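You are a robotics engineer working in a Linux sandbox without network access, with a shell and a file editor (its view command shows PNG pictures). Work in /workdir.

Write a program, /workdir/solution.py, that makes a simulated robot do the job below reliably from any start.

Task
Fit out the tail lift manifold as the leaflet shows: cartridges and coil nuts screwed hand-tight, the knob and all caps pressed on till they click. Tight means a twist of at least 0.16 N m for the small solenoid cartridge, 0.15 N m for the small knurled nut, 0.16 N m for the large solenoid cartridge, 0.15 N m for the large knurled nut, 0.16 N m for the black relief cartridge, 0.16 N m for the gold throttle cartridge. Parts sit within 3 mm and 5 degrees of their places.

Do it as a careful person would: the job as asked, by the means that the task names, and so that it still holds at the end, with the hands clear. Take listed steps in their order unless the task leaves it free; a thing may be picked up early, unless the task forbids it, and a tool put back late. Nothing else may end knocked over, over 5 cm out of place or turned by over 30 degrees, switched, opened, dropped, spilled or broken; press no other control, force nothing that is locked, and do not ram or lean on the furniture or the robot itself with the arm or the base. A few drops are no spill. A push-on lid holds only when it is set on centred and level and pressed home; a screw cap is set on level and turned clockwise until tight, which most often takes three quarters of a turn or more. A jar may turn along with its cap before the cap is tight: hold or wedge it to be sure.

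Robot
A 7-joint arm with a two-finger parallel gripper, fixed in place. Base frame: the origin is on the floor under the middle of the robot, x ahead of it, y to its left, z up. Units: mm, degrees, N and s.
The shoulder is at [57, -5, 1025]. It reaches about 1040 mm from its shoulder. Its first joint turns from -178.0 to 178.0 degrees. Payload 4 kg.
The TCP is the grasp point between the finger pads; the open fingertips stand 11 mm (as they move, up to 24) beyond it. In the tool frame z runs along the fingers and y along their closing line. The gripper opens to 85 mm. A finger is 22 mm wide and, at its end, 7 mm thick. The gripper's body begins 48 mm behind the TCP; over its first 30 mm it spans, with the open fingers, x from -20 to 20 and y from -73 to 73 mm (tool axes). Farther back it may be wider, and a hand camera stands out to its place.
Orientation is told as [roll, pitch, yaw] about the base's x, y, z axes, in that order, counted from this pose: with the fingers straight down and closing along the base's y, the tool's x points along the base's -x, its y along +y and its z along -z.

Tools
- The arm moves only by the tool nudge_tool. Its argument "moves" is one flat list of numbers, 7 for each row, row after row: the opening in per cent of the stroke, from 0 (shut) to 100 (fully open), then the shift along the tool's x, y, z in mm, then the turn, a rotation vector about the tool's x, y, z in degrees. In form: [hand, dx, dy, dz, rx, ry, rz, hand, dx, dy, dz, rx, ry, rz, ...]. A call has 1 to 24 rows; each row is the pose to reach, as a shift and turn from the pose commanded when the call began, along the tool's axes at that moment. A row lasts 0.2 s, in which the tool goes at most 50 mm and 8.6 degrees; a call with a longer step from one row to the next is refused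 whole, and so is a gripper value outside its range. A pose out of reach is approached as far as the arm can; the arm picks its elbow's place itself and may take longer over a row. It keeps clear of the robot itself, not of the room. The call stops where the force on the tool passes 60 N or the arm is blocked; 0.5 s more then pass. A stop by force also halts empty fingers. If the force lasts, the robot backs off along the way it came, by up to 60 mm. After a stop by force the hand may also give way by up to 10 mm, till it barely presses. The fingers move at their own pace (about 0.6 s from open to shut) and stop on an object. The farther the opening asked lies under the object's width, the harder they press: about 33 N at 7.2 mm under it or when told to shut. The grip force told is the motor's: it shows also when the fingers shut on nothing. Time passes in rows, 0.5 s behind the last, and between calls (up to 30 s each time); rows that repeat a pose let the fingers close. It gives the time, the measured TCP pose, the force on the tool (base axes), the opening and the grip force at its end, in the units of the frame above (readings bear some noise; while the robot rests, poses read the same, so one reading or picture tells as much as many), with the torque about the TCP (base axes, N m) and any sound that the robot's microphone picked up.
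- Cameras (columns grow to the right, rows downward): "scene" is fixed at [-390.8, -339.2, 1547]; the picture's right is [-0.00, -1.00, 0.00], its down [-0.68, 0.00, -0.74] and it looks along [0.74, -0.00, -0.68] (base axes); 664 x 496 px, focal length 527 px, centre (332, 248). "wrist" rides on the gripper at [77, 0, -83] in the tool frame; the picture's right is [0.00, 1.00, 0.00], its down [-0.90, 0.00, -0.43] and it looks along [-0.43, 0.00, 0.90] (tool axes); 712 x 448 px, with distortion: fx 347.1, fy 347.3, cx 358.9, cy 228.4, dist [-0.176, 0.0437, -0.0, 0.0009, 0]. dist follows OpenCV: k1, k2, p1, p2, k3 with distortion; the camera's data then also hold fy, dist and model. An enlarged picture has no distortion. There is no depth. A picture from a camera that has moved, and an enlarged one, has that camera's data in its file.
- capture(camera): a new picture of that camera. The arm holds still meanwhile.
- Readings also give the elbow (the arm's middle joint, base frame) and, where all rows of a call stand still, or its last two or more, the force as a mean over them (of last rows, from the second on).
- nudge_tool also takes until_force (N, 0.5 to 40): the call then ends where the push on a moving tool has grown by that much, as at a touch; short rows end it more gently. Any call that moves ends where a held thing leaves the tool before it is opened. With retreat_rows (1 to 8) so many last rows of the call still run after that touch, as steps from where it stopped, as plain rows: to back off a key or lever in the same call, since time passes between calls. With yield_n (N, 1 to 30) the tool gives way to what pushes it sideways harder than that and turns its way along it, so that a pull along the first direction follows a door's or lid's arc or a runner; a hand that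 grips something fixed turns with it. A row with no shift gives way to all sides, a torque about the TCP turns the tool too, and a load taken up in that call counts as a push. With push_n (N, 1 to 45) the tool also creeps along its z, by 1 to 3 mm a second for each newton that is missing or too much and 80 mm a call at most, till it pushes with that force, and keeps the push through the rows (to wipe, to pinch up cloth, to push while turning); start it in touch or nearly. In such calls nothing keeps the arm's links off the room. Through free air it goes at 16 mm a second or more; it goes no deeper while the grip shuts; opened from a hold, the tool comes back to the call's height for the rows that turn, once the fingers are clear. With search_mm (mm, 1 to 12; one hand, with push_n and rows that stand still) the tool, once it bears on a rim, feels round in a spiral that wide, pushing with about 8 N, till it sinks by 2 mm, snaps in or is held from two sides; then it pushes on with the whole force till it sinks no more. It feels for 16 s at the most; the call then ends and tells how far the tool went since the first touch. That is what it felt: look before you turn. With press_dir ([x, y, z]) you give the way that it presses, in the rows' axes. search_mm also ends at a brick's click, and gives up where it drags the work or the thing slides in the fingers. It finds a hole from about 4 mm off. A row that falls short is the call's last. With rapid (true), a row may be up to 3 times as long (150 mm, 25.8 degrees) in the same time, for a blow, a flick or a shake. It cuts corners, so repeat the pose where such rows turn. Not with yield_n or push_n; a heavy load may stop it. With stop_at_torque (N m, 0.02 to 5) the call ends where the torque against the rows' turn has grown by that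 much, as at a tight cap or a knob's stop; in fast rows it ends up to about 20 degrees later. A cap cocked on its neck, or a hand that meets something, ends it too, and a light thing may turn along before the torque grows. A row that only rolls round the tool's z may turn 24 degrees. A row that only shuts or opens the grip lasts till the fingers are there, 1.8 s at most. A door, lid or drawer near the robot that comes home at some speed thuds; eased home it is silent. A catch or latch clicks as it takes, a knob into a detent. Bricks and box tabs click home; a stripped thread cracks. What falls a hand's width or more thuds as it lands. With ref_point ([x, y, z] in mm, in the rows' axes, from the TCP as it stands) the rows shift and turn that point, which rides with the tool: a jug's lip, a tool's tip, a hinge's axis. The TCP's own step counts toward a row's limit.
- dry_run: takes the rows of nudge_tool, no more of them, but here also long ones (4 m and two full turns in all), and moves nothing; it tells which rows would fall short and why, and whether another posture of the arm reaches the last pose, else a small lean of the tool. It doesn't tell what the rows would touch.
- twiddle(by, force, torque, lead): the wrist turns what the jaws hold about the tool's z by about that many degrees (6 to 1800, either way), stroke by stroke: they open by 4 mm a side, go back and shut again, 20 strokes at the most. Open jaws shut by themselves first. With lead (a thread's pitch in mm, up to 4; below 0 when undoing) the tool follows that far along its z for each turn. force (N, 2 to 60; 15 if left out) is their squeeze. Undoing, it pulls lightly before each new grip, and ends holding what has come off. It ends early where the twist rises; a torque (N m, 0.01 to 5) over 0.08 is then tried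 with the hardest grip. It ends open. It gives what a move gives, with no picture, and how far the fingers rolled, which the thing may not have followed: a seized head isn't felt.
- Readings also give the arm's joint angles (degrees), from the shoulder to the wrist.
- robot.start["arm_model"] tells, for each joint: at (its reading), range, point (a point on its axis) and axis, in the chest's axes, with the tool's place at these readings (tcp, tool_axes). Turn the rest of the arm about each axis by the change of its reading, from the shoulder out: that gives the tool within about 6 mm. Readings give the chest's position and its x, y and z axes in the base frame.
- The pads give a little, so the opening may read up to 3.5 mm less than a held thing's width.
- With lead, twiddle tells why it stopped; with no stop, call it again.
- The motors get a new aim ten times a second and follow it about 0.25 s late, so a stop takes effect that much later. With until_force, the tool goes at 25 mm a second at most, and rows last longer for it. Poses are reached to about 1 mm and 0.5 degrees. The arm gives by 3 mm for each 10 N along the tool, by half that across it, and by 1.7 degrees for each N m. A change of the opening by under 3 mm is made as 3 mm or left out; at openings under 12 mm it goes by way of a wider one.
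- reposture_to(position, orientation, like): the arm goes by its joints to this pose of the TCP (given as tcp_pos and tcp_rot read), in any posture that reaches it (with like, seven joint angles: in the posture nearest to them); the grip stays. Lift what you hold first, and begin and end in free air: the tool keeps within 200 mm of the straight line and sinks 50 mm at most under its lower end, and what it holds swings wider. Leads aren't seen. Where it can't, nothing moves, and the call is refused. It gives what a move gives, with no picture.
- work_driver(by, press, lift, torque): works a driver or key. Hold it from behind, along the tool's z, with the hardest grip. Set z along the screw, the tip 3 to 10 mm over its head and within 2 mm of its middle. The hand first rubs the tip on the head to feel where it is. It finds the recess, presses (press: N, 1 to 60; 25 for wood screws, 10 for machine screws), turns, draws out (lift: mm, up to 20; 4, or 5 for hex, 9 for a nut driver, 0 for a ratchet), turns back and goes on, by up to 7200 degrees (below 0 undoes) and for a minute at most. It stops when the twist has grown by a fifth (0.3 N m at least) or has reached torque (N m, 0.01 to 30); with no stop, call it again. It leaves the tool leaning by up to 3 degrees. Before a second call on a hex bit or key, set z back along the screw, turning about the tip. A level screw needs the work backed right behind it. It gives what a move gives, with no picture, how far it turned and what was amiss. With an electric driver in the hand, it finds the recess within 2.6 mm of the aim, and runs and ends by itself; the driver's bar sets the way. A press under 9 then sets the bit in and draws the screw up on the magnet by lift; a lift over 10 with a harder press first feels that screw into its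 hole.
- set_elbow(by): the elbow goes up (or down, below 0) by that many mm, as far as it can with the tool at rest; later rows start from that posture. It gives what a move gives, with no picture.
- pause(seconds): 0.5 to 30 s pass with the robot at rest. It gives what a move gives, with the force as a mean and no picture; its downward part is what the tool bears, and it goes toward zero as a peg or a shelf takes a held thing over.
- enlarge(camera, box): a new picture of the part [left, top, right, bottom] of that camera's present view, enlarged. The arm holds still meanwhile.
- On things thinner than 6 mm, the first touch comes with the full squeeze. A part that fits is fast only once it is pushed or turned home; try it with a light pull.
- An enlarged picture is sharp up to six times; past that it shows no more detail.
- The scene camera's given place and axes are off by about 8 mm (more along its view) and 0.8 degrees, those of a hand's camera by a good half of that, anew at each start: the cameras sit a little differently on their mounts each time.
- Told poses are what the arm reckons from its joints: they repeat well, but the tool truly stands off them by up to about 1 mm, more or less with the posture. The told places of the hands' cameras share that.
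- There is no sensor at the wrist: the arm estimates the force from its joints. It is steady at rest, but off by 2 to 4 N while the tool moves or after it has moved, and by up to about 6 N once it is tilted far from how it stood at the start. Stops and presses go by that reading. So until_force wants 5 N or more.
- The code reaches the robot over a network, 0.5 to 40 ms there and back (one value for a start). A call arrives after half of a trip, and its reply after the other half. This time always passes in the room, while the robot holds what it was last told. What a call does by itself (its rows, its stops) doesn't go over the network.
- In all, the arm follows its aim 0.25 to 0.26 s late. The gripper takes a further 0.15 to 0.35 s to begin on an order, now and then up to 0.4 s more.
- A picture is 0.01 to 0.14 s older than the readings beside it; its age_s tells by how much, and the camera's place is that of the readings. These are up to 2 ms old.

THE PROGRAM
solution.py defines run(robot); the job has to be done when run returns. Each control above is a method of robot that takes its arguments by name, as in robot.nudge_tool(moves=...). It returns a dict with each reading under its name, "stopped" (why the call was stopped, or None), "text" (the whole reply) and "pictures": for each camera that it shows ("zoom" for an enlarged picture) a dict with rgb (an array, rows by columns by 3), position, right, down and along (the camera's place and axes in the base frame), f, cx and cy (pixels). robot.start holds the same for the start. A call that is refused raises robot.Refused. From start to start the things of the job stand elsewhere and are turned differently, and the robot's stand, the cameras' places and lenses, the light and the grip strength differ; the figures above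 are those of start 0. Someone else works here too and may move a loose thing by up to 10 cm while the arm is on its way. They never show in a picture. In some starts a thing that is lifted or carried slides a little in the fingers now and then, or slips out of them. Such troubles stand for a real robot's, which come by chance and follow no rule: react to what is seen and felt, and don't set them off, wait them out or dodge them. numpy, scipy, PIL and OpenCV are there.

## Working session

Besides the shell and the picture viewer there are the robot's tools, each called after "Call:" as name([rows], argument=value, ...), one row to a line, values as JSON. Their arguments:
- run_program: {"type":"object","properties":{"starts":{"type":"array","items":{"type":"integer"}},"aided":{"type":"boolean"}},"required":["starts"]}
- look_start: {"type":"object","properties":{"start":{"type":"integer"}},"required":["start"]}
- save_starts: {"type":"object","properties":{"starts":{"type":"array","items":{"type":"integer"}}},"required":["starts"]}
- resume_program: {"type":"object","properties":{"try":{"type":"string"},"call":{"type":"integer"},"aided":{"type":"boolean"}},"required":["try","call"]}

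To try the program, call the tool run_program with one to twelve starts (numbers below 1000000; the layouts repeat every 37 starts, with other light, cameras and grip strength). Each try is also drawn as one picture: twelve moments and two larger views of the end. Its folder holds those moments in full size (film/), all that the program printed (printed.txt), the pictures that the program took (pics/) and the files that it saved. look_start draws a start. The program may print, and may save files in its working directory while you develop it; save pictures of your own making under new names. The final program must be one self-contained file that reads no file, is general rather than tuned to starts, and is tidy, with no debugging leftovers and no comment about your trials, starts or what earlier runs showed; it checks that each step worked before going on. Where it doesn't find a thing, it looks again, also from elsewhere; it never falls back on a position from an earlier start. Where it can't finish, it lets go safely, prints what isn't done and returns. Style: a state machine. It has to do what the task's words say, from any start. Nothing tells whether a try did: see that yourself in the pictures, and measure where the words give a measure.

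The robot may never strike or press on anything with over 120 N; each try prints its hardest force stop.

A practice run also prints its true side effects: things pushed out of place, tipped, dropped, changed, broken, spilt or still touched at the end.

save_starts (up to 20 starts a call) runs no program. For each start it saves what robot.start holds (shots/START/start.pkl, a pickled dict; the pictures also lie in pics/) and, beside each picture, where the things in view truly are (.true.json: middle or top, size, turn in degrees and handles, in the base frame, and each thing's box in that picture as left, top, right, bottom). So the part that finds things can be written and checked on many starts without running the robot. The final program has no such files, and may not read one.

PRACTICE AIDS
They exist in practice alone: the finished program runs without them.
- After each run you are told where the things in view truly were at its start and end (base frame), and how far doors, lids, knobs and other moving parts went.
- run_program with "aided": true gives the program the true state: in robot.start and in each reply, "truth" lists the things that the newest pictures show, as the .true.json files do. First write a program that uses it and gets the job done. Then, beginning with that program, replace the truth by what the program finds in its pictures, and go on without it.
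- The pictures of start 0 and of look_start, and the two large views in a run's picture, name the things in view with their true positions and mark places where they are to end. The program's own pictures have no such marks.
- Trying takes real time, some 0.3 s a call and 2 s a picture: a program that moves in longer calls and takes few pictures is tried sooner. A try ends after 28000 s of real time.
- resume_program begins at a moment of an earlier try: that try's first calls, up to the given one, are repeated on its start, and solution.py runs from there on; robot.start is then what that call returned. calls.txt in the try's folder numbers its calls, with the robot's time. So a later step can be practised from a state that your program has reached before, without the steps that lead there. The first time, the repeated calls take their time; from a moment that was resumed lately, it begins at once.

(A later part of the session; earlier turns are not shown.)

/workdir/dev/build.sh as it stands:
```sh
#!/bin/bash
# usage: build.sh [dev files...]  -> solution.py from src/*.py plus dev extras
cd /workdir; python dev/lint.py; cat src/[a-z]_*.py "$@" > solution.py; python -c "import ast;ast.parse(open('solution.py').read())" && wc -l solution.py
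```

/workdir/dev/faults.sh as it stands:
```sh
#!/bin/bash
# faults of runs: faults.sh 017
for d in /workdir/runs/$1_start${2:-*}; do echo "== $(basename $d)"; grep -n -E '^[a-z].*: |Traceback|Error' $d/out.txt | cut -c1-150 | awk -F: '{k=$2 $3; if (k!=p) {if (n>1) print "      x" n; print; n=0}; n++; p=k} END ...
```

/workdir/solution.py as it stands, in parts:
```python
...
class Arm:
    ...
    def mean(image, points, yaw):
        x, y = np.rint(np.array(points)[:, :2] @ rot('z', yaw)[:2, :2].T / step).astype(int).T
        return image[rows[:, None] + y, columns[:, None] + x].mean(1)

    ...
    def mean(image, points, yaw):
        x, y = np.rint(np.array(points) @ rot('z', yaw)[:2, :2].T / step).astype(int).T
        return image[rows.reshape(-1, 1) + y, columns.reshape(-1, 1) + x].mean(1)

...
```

Call:
run_program(starts=[1039,1040,1041,1042,1043,1044,1045,1046,1047,1048], aided=true)

```text
start 1039: the program ran to its end; ended at 2094 s after 935 calls; force stops 0; side effects: none; picture: runs/034_start1039/film.png
truly, at the start (base frame, mm): small coil spacer middle [605.0, -370.0, 744.0], turned -104.0 degrees; small valve coil middle [654.0, 67.0, 760.0], turned 96.0 degrees; large coil spacer middle [376.0, -283.0, 744.0], turned 112.0 degrees; large valve coil middle [795.0, -228.0, 765.0], turned -67.0 degrees; small solenoid cartridge middle [653.0, -146.0, 753.0], turned 108.0 degrees; small knurled nut middle [556.0, -170.0, 747.0], turned -132.0 degrees; large solenoid cartridge middle [730.0, -23.0, 758.0], turned -23.0 degrees; large knurled nut middle [436.0, -173.0, 747.0], turned -23.0 degrees; black relief cartridge middle [538.0, -87.0, 757.0], turned 117.0 degrees; gold throttle cartridge middle [513.0, -240.0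, 757.0], turned 38.0 degrees; orange tamper cap middle [428.0, -312.0, 752.0], turned -27.0 degrees; green throttle knob middle [460.0, -517.0, 749.0], turned 164.0 degrees; red port cap middle [301.0, -408.0, 748.0], turned 26.0 degrees; yellow port cap middle [229.0, -559.0, 748.0], turned 45.0 degrees; yellow port cap middle [357.0, -644.0, 748.0], turned 164.0 degrees; black port cap middle [321.0, -700.0, 748.0], turned -126.0 degrees
truly, at the end (base frame, mm): small coil spacer middle [545.0, -354.0, 827.0], turned -74.0 degrees; small valve coil middle [549.0, -358.0, 851.0], turned -134.0 degrees; large valve coil middle [500.0, -407.0, 856.0], turned -132.0 degrees; small solenoid cartridge middle [545.0, -354.0, 828.0], turned -2.0 degrees; small knurled nut middle [545.0, -354.0, 878.0], turned -159.0 degrees; large solenoid cartridge middle [496.0, -404.0, 833.0], turned 151.0 degrees; large knurled nut middle [496.0, -404.0, 888.0], turned -55.0 degrees; black relief cartridge middle [446.0, -453.0, 814.0], turned 60.0 degrees; gold throttle cartridge middle [397.0, -503.0, 807.0], turned 83.0 degrees; orange tamper cap middle [446.0, -453.0, 842.0], turned -132.0 degrees; green throttle knob middle [397.0, -503.0, 838.0], turned -33.0 degrees; red port cap middle [513.0, -301.0, 825.0], turned 86.0 degrees; yellow port cap middle [457.0, -358.0, 825.0], turned 120.0 degrees; yellow port cap middle [485.0, -330.0, 825.0], turned -121.0 degrees; black port cap middle [429.0, -386.0, 825.0], turned -52.0 degrees; yellow port cap middle [372.0, -443.0, 825.0], turned 95.0 degrees
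left 0 [] bad 1 ['SV2:large valve coil:[ 1.2 -0.6  0. ] 0 3'] faults 0 t=2094 real=1360

start 1040: the program ran to its end; ended at 2108 s after 970 calls; force stops 0; side effects: none; picture: runs/034_start1040/film.png
truly, at the start (base frame, mm): small coil spacer middle [282.0, -289.0, 744.0], turned -146.0 degrees; small valve coil middle [597.0, -30.0, 760.0], turned 58.0 degrees; large coil spacer middle [734.0, -308.0, 744.0], turned 101.0 degrees; large valve coil middle [502.0, -109.0, 765.0], turned 38.0 degrees; small solenoid cartridge middle [751.0, -44.0, 753.0], turned 165.0 degrees; small knurled nut middle [281.0, -203.0, 747.0], turned 9.0 degrees; large solenoid cartridge middle [625.0, -248.0, 758.0], turned 144.0 degrees; large knurled nut middle [416.0, -152.0, 747.0], turned 133.0 degrees; black relief cartridge middle [233.0, -347.0, 757.0], turned -178.0 degrees; gold throttle cartridge middle [503.0, -249.0, 754.0], turned 133.0 degrees; orange tamper cap middle [238.0, -638.0, 752.0], turned 6.0 degrees; green throttle knob middle [215.0, -438.0, 749.0], turned -129.0 degrees; red port cap middle [172.0, -702.0, 748.0], turned -34.0 degrees; yellow port cap middle [281.0, -376.0, 748.0], turned -130.0 degrees; yellow port cap middle [339.0, -607.0, 748.0], turned -147.0 degrees; black port cap middle [23.0, -562.0, 748.0], turned -109.0 degrees
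truly, at the end (base frame, mm): small coil spacer middle [474.0, -354.0, 827.0], turned -127.0 degrees; small valve coil middle [478.0, -358.0, 851.0], turned -135.0 degrees; large valve coil middle [428.0, -407.0, 856.0], turned -135.0 degrees; small solenoid cartridge middle [474.0, -354.0, 828.0], turned -90.0 degrees; small knurled nut middle [474.0, -354.0, 878.0], turned 1.0 degrees; large solenoid cartridge middle [425.0, -404.0, 833.0], turned 45.0 degrees; large knurled nut middle [425.0, -404.0, 888.0], turned 100.0 degrees; black relief cartridge middle [375.0, -453.0, 814.0], turned -59.0 degrees; gold throttle cartridge middle [326.0, -503.0, 807.0], turned -60.0 degrees; orange tamper cap middle [375.0, -453.0, 842.0], turned -149.0 degrees; green throttle knob middle [326.0, -503.0, 838.0], turned -159.0 degrees; red port cap middle [443.0, -301.0, 825.0], turned 71.0 degrees; yellow port cap middle [414.0, -330.0, 825.0], turned -70.0 degrees; yellow port cap middle [329.0, -414.0, 825.0], turned -177.0 degrees; black port cap middle [358.0, -386.0, 825.0], turned -109.0 degrees; yellow port cap middle [386.0, -358.0, 825.0], turned 93.0 degrees
left 0 [] bad 0 [] faults 6 t=2108 real=1347

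start 1041: the program ran to its end; ended at 2095 s after 932 calls; force stops 0; side effects: none; picture: runs/034_start1041/film.png
truly, at the start (base frame, mm): small coil spacer middle [293.0, -395.0, 744.0], turned 170.0 degrees; small valve coil middle [616.0, -112.0, 760.0], turned -75.0 degrees; large coil spacer middle [318.0, -343.0, 744.0], turned -51.0 degrees; large valve coil middle [553.0, -449.0, 765.0], turned -159.0 degrees; small solenoid cartridge middle [722.0, -438.0, 753.0], turned -145.0 degrees; small knurled nut middle [718.0, -147.0, 747.0], turned -179.0 degrees; large solenoid cartridge middle [483.0, -303.0, 758.0], turned -69.0 degrees; large knurled nut middle [184.0, -413.0, 747.0], turned 72.0 degrees; black relief cartridge middle [518.0, -161.0, 757.0], turned 23.0 degrees; orange tamper cap middle [92.0, -729.0, 752.0], turned 108.0 degrees; green throttle knob middle [164.0, -597.0, 749.0], turned -164.0 degrees; red port cap middle [194.0, -649.0, 748.0], turned -2.0 degrees; yellow port cap middle [264.0, -680.0, 748.0], turned 174.0 degrees; yellow port cap middle [163.0, -724.0, 748.0], turned -90.0 degrees; black port cap middle [190.0, -806.0, 748.0], turned 68.0 degrees; yellow port cap middle [98.0, -556.0, 748.0], turned 98.0 degrees
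truly, at the end (base frame, mm): small coil spacer middle [475.0, -425.0, 827.0], turned 156.0 degrees; small valve coil middle [478.0, -429.0, 851.0], turned -135.0 degrees; large valve coil middle [429.0, -478.0, 856.0], turned -136.0 degrees; small solenoid cartridge middle [474.0, -425.0, 828.0], turned -44.0 degrees; small knurled nut middle [474.0, -425.0, 878.0], turned 134.0 degrees; large solenoid cartridge middle [425.0, -475.0, 833.0], turned 45.0 degrees; large knurled nut middle [425.0, -475.0, 888.0], turned 90.0 degrees; black relief cartridge middle [375.0, -524.0, 814.0], turned 45.0 degrees; gold throttle cartridge middle [326.0, -574.0, 807.0], turned 33.0 degrees; orange tamper cap middle [375.0, -524.0, 842.0], turned 167.0 degrees; green throttle knob middle [326.0, -574.0, 838.0], turned -149.0 degrees; red port cap middle [443.0, -372.0, 825.0], turned 73.0 degrees; yellow port cap middle [301.0, -513.0, 825.0], turned -78.0 degrees; yellow port cap middle [386.0, -429.0, 825.0], turned -106.0 degrees; black port cap middle [358.0, -457.0, 825.0], turned 38.0 degrees; yellow port cap middle [414.0, -400.0, 825.0], turned 84.0 degrees
left 0 [] bad 0 [] faults 3 t=2095 real=1335

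start 1042: the program ran to its end; ended at 1983 s after 868 calls; force stops 0; side effects: none; picture: runs/034_start1042/film.png
truly, at the start (base frame, mm): small coil spacer middle [513.0, -81.0, 744.0], turned 40.0 degrees; small valve coil middle [456.0, -100.0, 760.0], turned 45.0 degrees; large coil spacer middle [737.0, -41.0, 744.0], turned 71.0 degrees; large valve coil middle [468.0, -2.0, 765.0], turned -35.0 degrees; small solenoid cartridge middle [337.0, -91.0, 753.0], turned 47.0 degrees; small knurled nut middle [622.0, -316.0, 747.0], turned 94.0 degrees; large solenoid cartridge middle [613.0, -49.0, 758.0], turned 85.0 degrees; large knurled nut middle [381.0, -186.0, 747.0], turned -152.0 degrees; black relief cartridge middle [425.0, -441.0, 757.0], turned 1.0 degrees; gold throttle cartridge middle [272.0, -219.0, 753.0], turned 3.0 degrees; orange tamper cap middle [-46.0, -495.0, 752.0], turned -33.0 degrees; green throttle knob middle [116.0, -639.0, 749.0], turned -26.0 degrees; red port cap middle [503.0, -393.0, 748.0], turned -52.0 degrees; yellow port cap middle [210.0, -624.0, 748.0], turned -96.0 degrees; yellow port cap middle [21.0, -625.0, 748.0], turned 60.0 degrees; black port cap middle [-6.0, -405.0, 748.0], turned -38.0 degrees
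truly, at the end (base frame, mm): small coil spacer middle [439.0, -319.0, 827.0], turned 40.0 degrees; small valve coil middle [443.0, -323.0, 851.0], turned -135.0 degrees; large valve coil middle [393.0, -372.0, 856.0], turned -134.0 degrees; small solenoid cartridge middle [439.0, -319.0, 828.0], turned -48.0 degrees; small knurled nut middle [439.0, -319.0, 878.0], turned 63.0 degrees; large solenoid cartridge middle [390.0, -368.0, 833.0], turned 32.0 degrees; large knurled nut middle [390.0, -368.0, 888.0], turned 178.0 degrees; black relief cartridge middle [340.0, -418.0, 814.0], turned -75.0 degrees; gold throttle cartridge middle [291.0, -467.0, 807.0], turned -75.0 degrees; orange tamper cap middle [340.0, -418.0, 842.0], turned -150.0 degrees; green throttle knob middle [291.0, -467.0, 838.0], turned 4.0 degrees; red port cap middle [407.0, -266.0, 825.0], turned -172.0 degrees; yellow port cap middle [294.0, -379.0, 825.0], turned -110.0 degrees; yellow port cap middle [266.0, -407.0, 825.0], turned 60.0 degrees; black port cap middle [322.0, -351.0, 825.0], turned -22.0 degrees; yellow port cap middle [351.0, -323.0, 825.0], turned 179.0 degrees
left 0 [] bad 0 [] faults 2 t=1983 real=1294

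start 1043: the program ran to its end; ended at 2031 s after 895 calls; force stops 0; side effects: none; picture: runs/034_start1043/film.png
truly, at the start (base frame, mm): small coil spacer middle [210.0, -372.0, 744.0], turned 3.0 degrees; small valve coil middle [525.0, -3.0, 760.0], turned -102.0 degrees; large coil spacer middle [215.0, -244.0, 744.0], turned 103.0 degrees; large valve coil middle [665.0, -232.0, 765.0], turned -46.0 degrees; small solenoid cartridge middle [771.0, -179.0, 753.0], turned -179.0 degrees; small knurled nut middle [291.0, -241.0, 747.0], turned 82.0 degrees; large solenoid cartridge middle [481.0, -120.0, 758.0], turned -81.0 degrees; large knurled nut middle [377.0, -201.0, 747.0], turned 8.0 degrees; black relief cartridge middle [422.0, -464.0, 757.0], turned 134.0 degrees; gold throttle cartridge middle [514.0, -378.0, 753.0], turned -44.0 degrees; orange tamper cap middle [71.0, -647.0, 752.0], turned -81.0 degrees; green throttle knob middle [153.0, -801.0, 749.0], turned -63.0 degrees; red port cap middle [203.0, -701.0, 748.0], turned -114.0 degrees; yellow port cap middle [112.0, -461.0, 748.0], turned -143.0 degrees; yellow port cap middle [38.0, -516.0, 748.0], turned 110.0 degrees; black port cap middle [57.0, -471.0, 748.0], turned -70.0 degrees
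truly, at the end (base frame, mm): small coil spacer middle [439.0, -319.0, 827.0], turned 33.0 degrees; small valve coil middle [443.0, -322.0, 851.0], turned -133.0 degrees; large valve coil middle [393.0, -372.0, 856.0], turned -134.0 degrees; small solenoid cartridge middle [439.0, -319.0, 828.0], turned -44.0 degrees; small knurled nut middle [439.0, -319.0, 878.0], turned 98.0 degrees; large solenoid cartridge middle [390.0, -368.0, 833.0], turned 135.0 degrees; large knurled nut middle [390.0, -368.0, 888.0], turned -6.0 degrees; black relief cartridge middle [340.0, -418.0, 814.0], turned 105.0 degrees; gold throttle cartridge middle [291.0, -467.0, 807.0], turned -15.0 degrees; orange tamper cap middle [340.0, -418.0, 842.0], turned -173.0 degrees; green throttle knob middle [291.0, -467.0, 838.0], turned -19.0 degrees; red port cap middle [407.0, -266.0, 825.0], turned -38.0 degrees; yellow port cap middle [351.0, -323.0, 825.0], turned -143.0 degrees; yellow port cap middle [266.0, -407.0, 825.0], turned 110.0 degrees; black port cap middle [322.0, -351.0, 825.0], turned -69.0 degrees; yellow port cap middle [294.0, -379.0, 825.0], turned 97.0 degrees
left 0 [] bad 0 [] faults 3 t=2031 real=1324

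start 1044: the program ran to its end; ended at 1892 s after 830 calls; force stops 0; side effects: none; picture: runs/034_start1044/film.png
truly, at the start (base frame, mm): small coil spacer middle [443.0, -75.0, 744.0], turned 125.0 degrees; small valve coil middle [835.0, -233.0, 760.0], turned 22.0 degrees; large coil spacer middle [277.0, -322.0, 744.0], turned -97.0 degrees; large valve coil middle [460.0, 6.0, 765.0], turned -87.0 degrees; small solenoid cartridge middle [532.0, -169.0, 753.0], turned -161.0 degrees; small knurled nut middle [392.0, -102.0, 747.0], turned 113.0 degrees; large solenoid cartridge middle [602.0, -75.0, 758.0], turned -168.0 degrees; large knurled nut middle [378.0, -237.0, 747.0], turned 45.0 degrees; black relief cartridge middle [601.0, -319.0, 756.0], turned 56.0 degrees; gold throttle cartridge middle [549.0, -60.0, 753.0], turned -122.0 degrees; orange tamper cap middle [205.0, -413.0, 752.0], turned -152.0 degrees; green throttle knob middle [226.0, -714.0, 749.0], turned -164.0 degrees; red port cap middle [93.0, -761.0, 748.0], turned 14.0 degrees; yellow port cap middle [465.0, -469.0, 748.0], turned 165.0 degrees; yellow port cap middle [187.0, -525.0, 748.0], turned 110.0 degrees; black port cap middle [131.0, -666.0, 748.0], turned -92.0 degrees
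truly, at the end (base frame, mm): small coil spacer middle [510.0, -319.0, 827.0], turned 143.0 degrees; small valve coil middle [514.0, -323.0, 851.0], turned -135.0 degrees; large valve coil middle [464.0, -372.0, 856.0], turned -134.0 degrees; small solenoid cartridge middle [510.0, -319.0, 828.0], turned 150.0 degrees; small knurled nut middle [510.0, -319.0, 878.0], turned 83.0 degrees; large solenoid cartridge middle [460.0, -369.0, 833.0], turned 150.0 degrees; large knurled nut middle [460.0, -369.0, 888.0], turned 10.0 degrees; black relief cartridge middle [411.0, -418.0, 814.0], turned -59.0 degrees; gold throttle cartridge middle [361.0, -467.0, 807.0], turned -59.0 degrees; orange tamper cap middle [411.0, -418.0, 842.0], turned -133.0 degrees; green throttle knob middle [361.0, -467.0, 838.0], turned -149.0 degrees; red port cap middle [478.0, -266.0, 825.0], turned 104.0 degrees; yellow port cap middle [450.0, -294.0, 825.0], turned -136.0 degrees; yellow port cap middle [365.0, -379.0, 825.0], turned 95.0 degrees; black port cap middle [393.0, -351.0, 825.0], turned -92.0 degrees; yellow port cap middle [336.0, -407.0, 825.0], turned 64.0 degrees
left 0 [] bad 0 [] faults 2 t=1892 real=1242

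start 1045: the program ran to its end; ended at 1973 s after 809 calls; force stops 0; side effects: none; picture: runs/034_start1045/film.png
truly, at the start (base frame, mm): small coil spacer middle [535.0, 61.0, 744.0], turned 9.0 degrees; small valve coil middle [460.0, 36.0, 760.0], turned 107.0 degrees; large coil spacer middle [287.0, -87.0, 744.0], turned 45.0 degrees; large valve coil middle [588.0, 111.0, 765.0], turned 119.0 degrees; small solenoid cartridge middle [638.0, 47.0, 753.0], turned 131.0 degrees; small knurled nut middle [591.0, -319.0, 747.0], turned -32.0 degrees; large solenoid cartridge middle [523.0, -60.0, 758.0], turned -94.0 degrees; large knurled nut middle [215.0, -320.0, 747.0], turned 25.0 degrees; black relief cartridge middle [424.0, -107.0, 757.0], turned -132.0 degrees; gold throttle cartridge middle [337.0, -107.0, 753.0], turned -42.0 degrees; orange tamper cap middle [270.0, -290.0, 752.0], turned 84.0 degrees; green throttle knob middle [78.0, -557.0, 749.0], turned -43.0 degrees; red port cap middle [386.0, -486.0, 748.0], turned -105.0 degrees; yellow port cap middle [172.0, -608.0, 748.0], turned 105.0 degrees; yellow port cap middle [-44.0, -540.0, 748.0], turned 96.0 degrees; black port cap middle [97.0, -448.0, 748.0], turned 83.0 degrees
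truly, at the end (base frame, mm): small coil spacer middle [475.0, -284.0, 827.0], turned -3.0 degrees; small valve coil middle [478.0, -287.0, 851.0], turned -133.0 degrees; large valve coil middle [429.0, -337.0, 856.0], turned -134.0 degrees; small solenoid cartridge middle [474.0, -284.0, 828.0], turned -43.0 degrees; small knurled nut middle [474.0, -284.0, 878.0], turned -74.0 degrees; large solenoid cartridge middle [425.0, -333.0, 833.0], turned 137.0 degrees; large knurled nut middle [425.0, -333.0, 888.0], turned 44.0 degrees; black relief cartridge middle [375.0, -383.0, 814.0], turned -75.0 degrees; gold throttle cartridge middle [326.0, -432.0, 807.0], turned -45.0 degrees; orange tamper cap middle [375.0, -383.0, 842.0], turned 26.0 degrees; green throttle knob middle [326.0, -432.0, 838.0], turned -13.0 degrees; red port cap middle [443.0, -231.0, 825.0], turned -46.0 degrees; yellow port cap middle [329.0, -344.0, 825.0], turned 90.0 degrees; yellow port cap middle [301.0, -372.0, 825.0], turned 111.0 degrees; black port cap middle [358.0, -315.0, 825.0], turned 82.0 degrees; yellow port cap middle [414.0, -259.0, 825.0], turned 29.0 degrees
left 0 [] bad 0 [] faults 1 t=1973 real=1257

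start 1046: the program ran to its end; ended at 1988 s after 906 calls; force stops 0; side effects: none; picture: runs/034_start1046/film.png
truly, at the start (base frame, mm): small coil spacer middle [481.0, -432.0, 744.0], turned -147.0 degrees; small valve coil middle [495.0, 31.0, 760.0], turned 111.0 degrees; large coil spacer middle [533.0, -353.0, 744.0], turned 62.0 degrees; large valve coil middle [305.0, -119.0, 765.0], turned 117.0 degrees; small solenoid cartridge middle [311.0, -226.0, 753.0], turned 133.0 degrees; small knurled nut middle [223.0, -201.0, 747.0], turned -171.0 degrees; large solenoid cartridge middle [763.0, -68.0, 758.0], turned 161.0 degrees; large knurled nut middle [551.0, -292.0, 747.0], turned -158.0 degrees; black relief cartridge middle [497.0, -83.0, 757.0], turned 119.0 degrees; gold throttle cartridge middle [638.0, 60.0, 753.0], turned -62.0 degrees; orange tamper cap middle [190.0, -637.0, 752.0], turned -84.0 degrees; green throttle knob middle [-51.0, -508.0, 749.0], turned -158.0 degrees; red port cap middle [57.0, -487.0, 748.0], turned 103.0 degrees; yellow port cap middle [380.0, -514.0, 748.0], turned 133.0 degrees; yellow port cap middle [36.0, -423.0, 748.0], turned -56.0 degrees; black port cap middle [210.0, -535.0, 748.0], turned 110.0 degrees
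truly, at the end (base frame, mm): small coil spacer middle [439.0, -319.0, 827.0], turned -118.0 degrees; small valve coil middle [443.0, -322.0, 851.0], turned -135.0 degrees; large valve coil middle [393.0, -372.0, 856.0], turned -133.0 degrees; small solenoid cartridge middle [439.0, -319.0, 828.0], turned 150.0 degrees; small knurled nut middle [439.0, -319.0, 878.0], turned 177.0 degrees; large solenoid cartridge middle [390.0, -368.0, 833.0], turned 152.0 degrees; large knurled nut middle [390.0, -368.0, 888.0], turned 176.0 degrees; black relief cartridge middle [340.0, -418.0, 814.0], turned 137.0 degrees; gold throttle cartridge middle [291.0, -467.0, 807.0], turned -89.0 degrees; orange tamper cap middle [340.0, -418.0, 842.0], turned -162.0 degrees; green throttle knob middle [291.0, -467.0, 838.0], turned -116.0 degrees; yellow port cap middle [379.0, -294.0, 825.0], turned -166.0 degrees; yellow port cap middle [294.0, -379.0, 825.0], turned -57.0 degrees; black port cap middle [322.0, -351.0, 825.0], turned 124.0 degrees; yellow port cap middle [351.0, -323.0, 825.0], turned 30.0 degrees; yellow port cap middle [266.0, -407.0, 825.0], turned -61.0 degrees
left 0 [] bad 0 [] faults 3 t=1988 real=1267

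start 1047: the program ran to its end; ended at 1919 s after 848 calls; force stops 0; side effects: none; picture: runs/034_start1047/film.png
truly, at the start (base frame, mm): small coil spacer middle [810.0, -85.0, 744.0], turned 33.0 degrees; small valve coil middle [597.0, 26.0, 760.0], turned -47.0 degrees; large coil spacer middle [352.0, -127.0, 744.0], turned -150.0 degrees; large valve coil middle [316.0, -323.0, 765.0], turned 60.0 degrees; small solenoid cartridge middle [647.0, -241.0, 753.0], turned -78.0 degrees; small knurled nut middle [425.0, -179.0, 747.0], turned 120.0 degrees; large solenoid cartridge middle [579.0, -108.0, 758.0], turned 36.0 degrees; large knurled nut middle [760.0, -182.0, 747.0], turned 33.0 degrees; black relief cartridge middle [669.0, -4.0, 757.0], turned -63.0 degrees; gold throttle cartridge middle [823.0, -150.0, 753.0], turned 129.0 degrees; orange tamper cap middle [183.0, -330.0, 752.0], turned 1.0 degrees; green throttle knob middle [240.0, -360.0, 749.0], turned 142.0 degrees; red port cap middle [567.0, -339.0, 748.0], turned -124.0 degrees; yellow port cap middle [408.0, -236.0, 748.0], turned 1.0 degrees; yellow port cap middle [297.0, -611.0, 748.0], turned -111.0 degrees; black port cap middle [264.0, -237.0, 748.0], turned 76.0 degrees
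truly, at the end (base frame, mm): small coil spacer middle [545.0, -284.0, 827.0], turned 71.0 degrees; small valve coil middle [549.0, -287.0, 851.0], turned -133.0 degrees; large valve coil middle [500.0, -337.0, 856.0], turned -135.0 degrees; small solenoid cartridge middle [545.0, -284.0, 828.0], turned 17.0 degrees; small knurled nut middle [545.0, -284.0, 878.0], turned 105.0 degrees; large solenoid cartridge middle [496.0, -333.0, 833.0], turned 45.0 degrees; large knurled nut middle [496.0, -333.0, 888.0], turned -11.0 degrees; black relief cartridge middle [446.0, -383.0, 814.0], turned -60.0 degrees; gold throttle cartridge middle [397.0, -432.0, 807.0], turned 90.0 degrees; orange tamper cap middle [446.0, -383.0, 842.0], turned -150.0 degrees; green throttle knob middle [397.0, -432.0, 838.0], turned 156.0 degrees; red port cap middle [513.0, -231.0, 825.0], turned -98.0 degrees; yellow port cap middle [485.0, -259.0, 825.0], turned 46.0 degrees; yellow port cap middle [400.0, -344.0, 825.0], turned -125.0 degrees; black port cap middle [428.0, -315.0, 825.0], turned 120.0 degrees; yellow port cap middle [457.0, -287.0, 825.0], turned 42.0 degrees
left 0 [] bad 0 [] faults 1 t=1918 real=1238

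start 1048: the program ran to its end; ended at 1822 s after 795 calls; force stops 0; side effects: none; picture: runs/034_start1048/film.png
truly, at the start (base frame, mm): small coil spacer middle [442.0, 274.0, 744.0], turned -21.0 degrees; small valve coil middle [365.0, 425.0, 760.0], turned 24.0 degrees; large coil spacer middle [594.0, 269.0, 744.0], turned -148.0 degrees; large valve coil middle [382.0, 72.0, 765.0], turned 48.0 degrees; small solenoid cartridge middle [391.0, 184.0, 753.0], turned -166.0 degrees; small knurled nut middle [336.0, -32.0, 747.0], turned 175.0 degrees; large solenoid cartridge middle [581.0, 375.0, 758.0], turned -17.0 degrees; large knurled nut middle [617.0, -59.0, 747.0], turned -65.0 degrees; black relief cartridge middle [309.0, -117.0, 757.0], turned 7.0 degrees; gold throttle cartridge middle [283.0, 201.0, 753.0], turned 85.0 degrees; orange tamper cap middle [610.0, -322.0, 752.0], turned 172.0 degrees; green throttle knob middle [427.0, -433.0, 749.0], turned -37.0 degrees; red port cap middle [299.0, -381.0, 748.0], turned -95.0 degrees; yellow port cap middle [623.0, -191.0, 748.0], turned -178.0 degrees; yellow port cap middle [367.0, -185.0, 748.0], turned -142.0 degrees; black port cap middle [591.0, -386.0, 748.0], turned 179.0 degrees
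truly, at the end (base frame, mm): small coil spacer middle [536.0, 35.0, 827.0], turned -22.0 degrees; small valve coil middle [541.0, 36.0, 851.0], turned -91.0 degrees; large valve coil middle [541.0, -35.0, 856.0], turned -89.0 degrees; small solenoid cartridge middle [536.0, 35.0, 828.0], turned -15.0 degrees; small knurled nut middle [536.0, 35.0, 878.0], turned 156.0 degrees; large solenoid cartridge middle [536.0, -35.0, 833.0], turned -165.0 degrees; large knurled nut middle [536.0, -35.0, 888.0], turned -90.0 degrees; black relief cartridge middle [536.0, -105.0, 814.0], turned 1.0 degrees; gold throttle cartridge middle [536.0, -175.0, 807.0], turned 180.0 degrees; orange tamper cap middle [536.0, -105.0, 842.0], turned -103.0 degrees; green throttle knob middle [536.0, -175.0, 838.0], turned -6.0 degrees; yellow port cap middle [476.0, -110.0, 825.0], turned 154.0 degrees; yellow port cap middle [476.0, -30.0, 825.0], turned -156.0 degrees; black port cap middle [476.0, -70.0, 825.0], turned 162.0 degrees; yellow port cap middle [476.0, 10.0, 825.0], turned -37.0 degrees; yellow port cap middle [476.0, -150.0, 825.0], turned 88.0 degrees
left 0 [] bad 0 [] faults 1 t=1822 real=1170
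```

```bash
cd /workdir && dev/build.sh && dev/faults.sh 034
```

```text
unused []
unknown attrs set()
2474 solution.py
== 034_start1039
== 034_start1040
83:red port cap at P: the red port cap is not between the fingers
323:yellow port cap at B2: the yellow port cap has slipped out of the fingers
669:small solenoid cartridge at SV1: the small solenoid cartridge has slipped out of the fingers
893:small coil spacer at SV1: the small coil spacer has slipped out of the fingers
      x2
1049:small valve coil at SV1: the small valve coil has slipped out of the fingers
== 034_start1041
128:yellow port cap at A1: the yellow port cap has slipped out of the fingers
767:large solenoid cartridge at SV2: the large solenoid cartridge has slipped out of the fingers
1033:large valve coil at SV2: the large valve coil has slipped out of the fingers
== 034_start1042
656:large solenoid cartridge at SV2: the large solenoid cartridge has slipped out of the fingers
898:small valve coil at SV1: the small valve coil has slipped out of the fingers
== 034_start1043
256:yellow port cap at A2: the yellow port cap is not between the fingers
440:gold throttle cartridge at FC: the part has slid too far in the fingers
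591:black relief cartridge at RV: the part is not to be made out in the fingers
== 034_start1044
571:small solenoid cartridge at SV1: the part has slid too far in the fingers
760:small coil spacer at SV1: the small coil spacer has slipped out of the fingers
== 034_start1045
1054:orange tamper cap at RV: the orange tamper cap has slipped out of the fingers
== 034_start1046
262:yellow port cap at A2: the yellow port cap has slipped out of the fingers
851:small valve coil at SV1: the small valve coil has slipped out of the fingers
1256:green throttle knob at FC: the green throttle knob has slipped out of the fingers
== 034_start1047
86:red port cap at P: the red port cap does not come up with the fingers
== 034_start1048
717:large coil spacer at SV2: the large coil spacer is not between the fingers
```

```bash
cd /workdir && md5sum solution.py && cat > tmp/cy.py <<'EOF'
import glob,re,numpy as np
rows=[];fin=[];al=0
for d in sorted(glob.glob('/workdir/runs/03[0134]_start*')):
    L=open(d+'/out.txt').read().split('\n')
    for i,l in enumerate(L):
        m=re.match(r'\s+gauge \[(.*?)\] proof \w+ \[\((-?\d+), (\d+)\)',l)
        if m: v=list(map(float,m[1].split())); rows.append((v[4],int(m[2]),v[2]))
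        if l.startswith('ALIGN'): al+=1
        m=re.match(r'\s+verdict \w+ valve coil at \w+ \[.*?\] (\d+) (-?[\d.]+)',l)
        if m: fin.append(float(m[2]))
r=np.array(rows); e=r[:,0]-r[:,1]
print(len(r),'gauge err mean',e.mean().round(2),'sd',e.std().round(2),'min/max',e.min().round(1),e.max().round(1),'aligns',al)
print('worst',r[np.argsort(-abs(e))[:6]].round(1).tolist())
f=np.array(fin); print(len(f),np.unique(np.rint(f),return_counts=True))
print('height',np.percentile(r[:,2],[0,5,50,95,100]).round(1))
EOF
python tmp/cy.py; grep -h -E 'torque|STOP' runs/034_start1039/out.txt | grep stop_at_torque | cut -c1-200 | head -20
```

```text
1aea6989883704dcd32d3f9997d8ae9b  solution.py
162 gauge err mean 0.36 sd 0.37 min/max -1.0 1.4 aligns 2
worst [[0.4, -1.0, 2.3], [0.4, -1.0, 1.0], [3.2, 2.0, 1.1], [0.1, -1.0, 1.1], [0.0, -1.0, 2.1], [-1.0, 0.0, 1.5]]
80 (array([-2., -1., -0.,  1.,  2.,  3.]), array([ 1, 11, 31, 27,  8,  2]))
height [-4.   0.2  1.2  2.2  2.7]
    c315 561s nudge n24 {'stop_at_torque': 0.35} p[105.32  25.95  26.6 ] w27.4 F[-0.1  0.2  0.6] T-0.17 j[-54  51   4  67  -4  62  21] STOP 11: the torque grew by the amount asked 
    c320 567s nudge n24 {'stop_at_torque': 0.35} p[105.39  26.16  26.7 ] w27.4 F[-0.6 -1.5 -0.8] T-0.09 j[-59  51  -6  66   6  63  15] STOP 11: the torque grew by the amount asked 
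    c370 731s nudge n24 {'stop_at_torque': 0.35} p[35.89 25.66 26.5 ] w35.1 F[ 0.6  0.  -0.9] T0.24 j[-49  50   1  70  -1  61  37] STOP 5: the torque grew by the amount asked 
    c375 735s nudge n24 {'stop_at_torque': 0.35} p[35.89 25.94 26.5 ] w33.3 F[-0.6 -1.  -1. ] T0.34 j[-50  50  -1  70   1  61  44] STOP 2: the torque grew by the amount asked 
    c469 1011s nudge n24 {'stop_at_torque': 0.42} p[-97.76  18.85  28.6 ] w27.4 F[-0.8 -2.2 -1. ] T0.18 j[-46  40  -1  97 -34  28  71] STOP 4: the torque grew by the amount asked 
    c474 1016s nudge n24 {'stop_at_torque': 0.42} p[-98.04  19.14  28.7 ] w27.4 F[-0.3 -1.5 -1.4] T0.06 j[-47  40  -2  96 -34  28  71] STOP 5: the torque grew by the amount asked 
    c525 1184s nudge n24 {'stop_at_torque': 0.42} p[-26.98  31.52  28.  ] w39.6 F[0.2 0.3 0.9] T0.18 j[-61  65 -25  44   2  87 124] STOP 5: the torque grew by the amount asked 
    c530 1189s nudge n24 {'stop_at_torque': 0.42} p[-27.47  32.72  27.7 ] w36.6 F[-1.3 -0.3 -0.6] T0.41 j[-59  68 -25  38   4  93 131] STOP 2: the torque grew by the amount asked 
    c694 1588s nudge n24 {'stop_at_torque': 0.27} p[-104.19   26.28   90.3 ] w25.5 F[-0.5  0.6  0. ] T-0.02 j[-35  46   2  64  -1  70  39] STOP 3: the torque grew by the amount asked 
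    c699 1594s nudge n24 {'stop_at_torque': 0.27} p[-104.4    26.35   90.6 ] w25.5 F[-1.8  0.6 -0.3] T0.03 j[-35  46   3  64  -2  70  36] STOP 4: the torque grew by the amount asked 
    c757 1829s nudge n24 {'stop_at_torque': 0.27} p[-34.47  26.14 100.  ] w28.5 F[-1.5 -1.9 -0.6] T-0.1 j[-41  45   4  65  -3  70  14] STOP 12: the torque grew by the amount asked 
    c762 1834s nudge n24 {'stop_at_torque': 0.27} p[-34.61  26.57 100.2 ] w30.7 F[ 0.3  0.6 -0.8] T-0.09 j[-44  45  -2  64   1  71  36] STOP 2: the torque grew by the amount asked 
```

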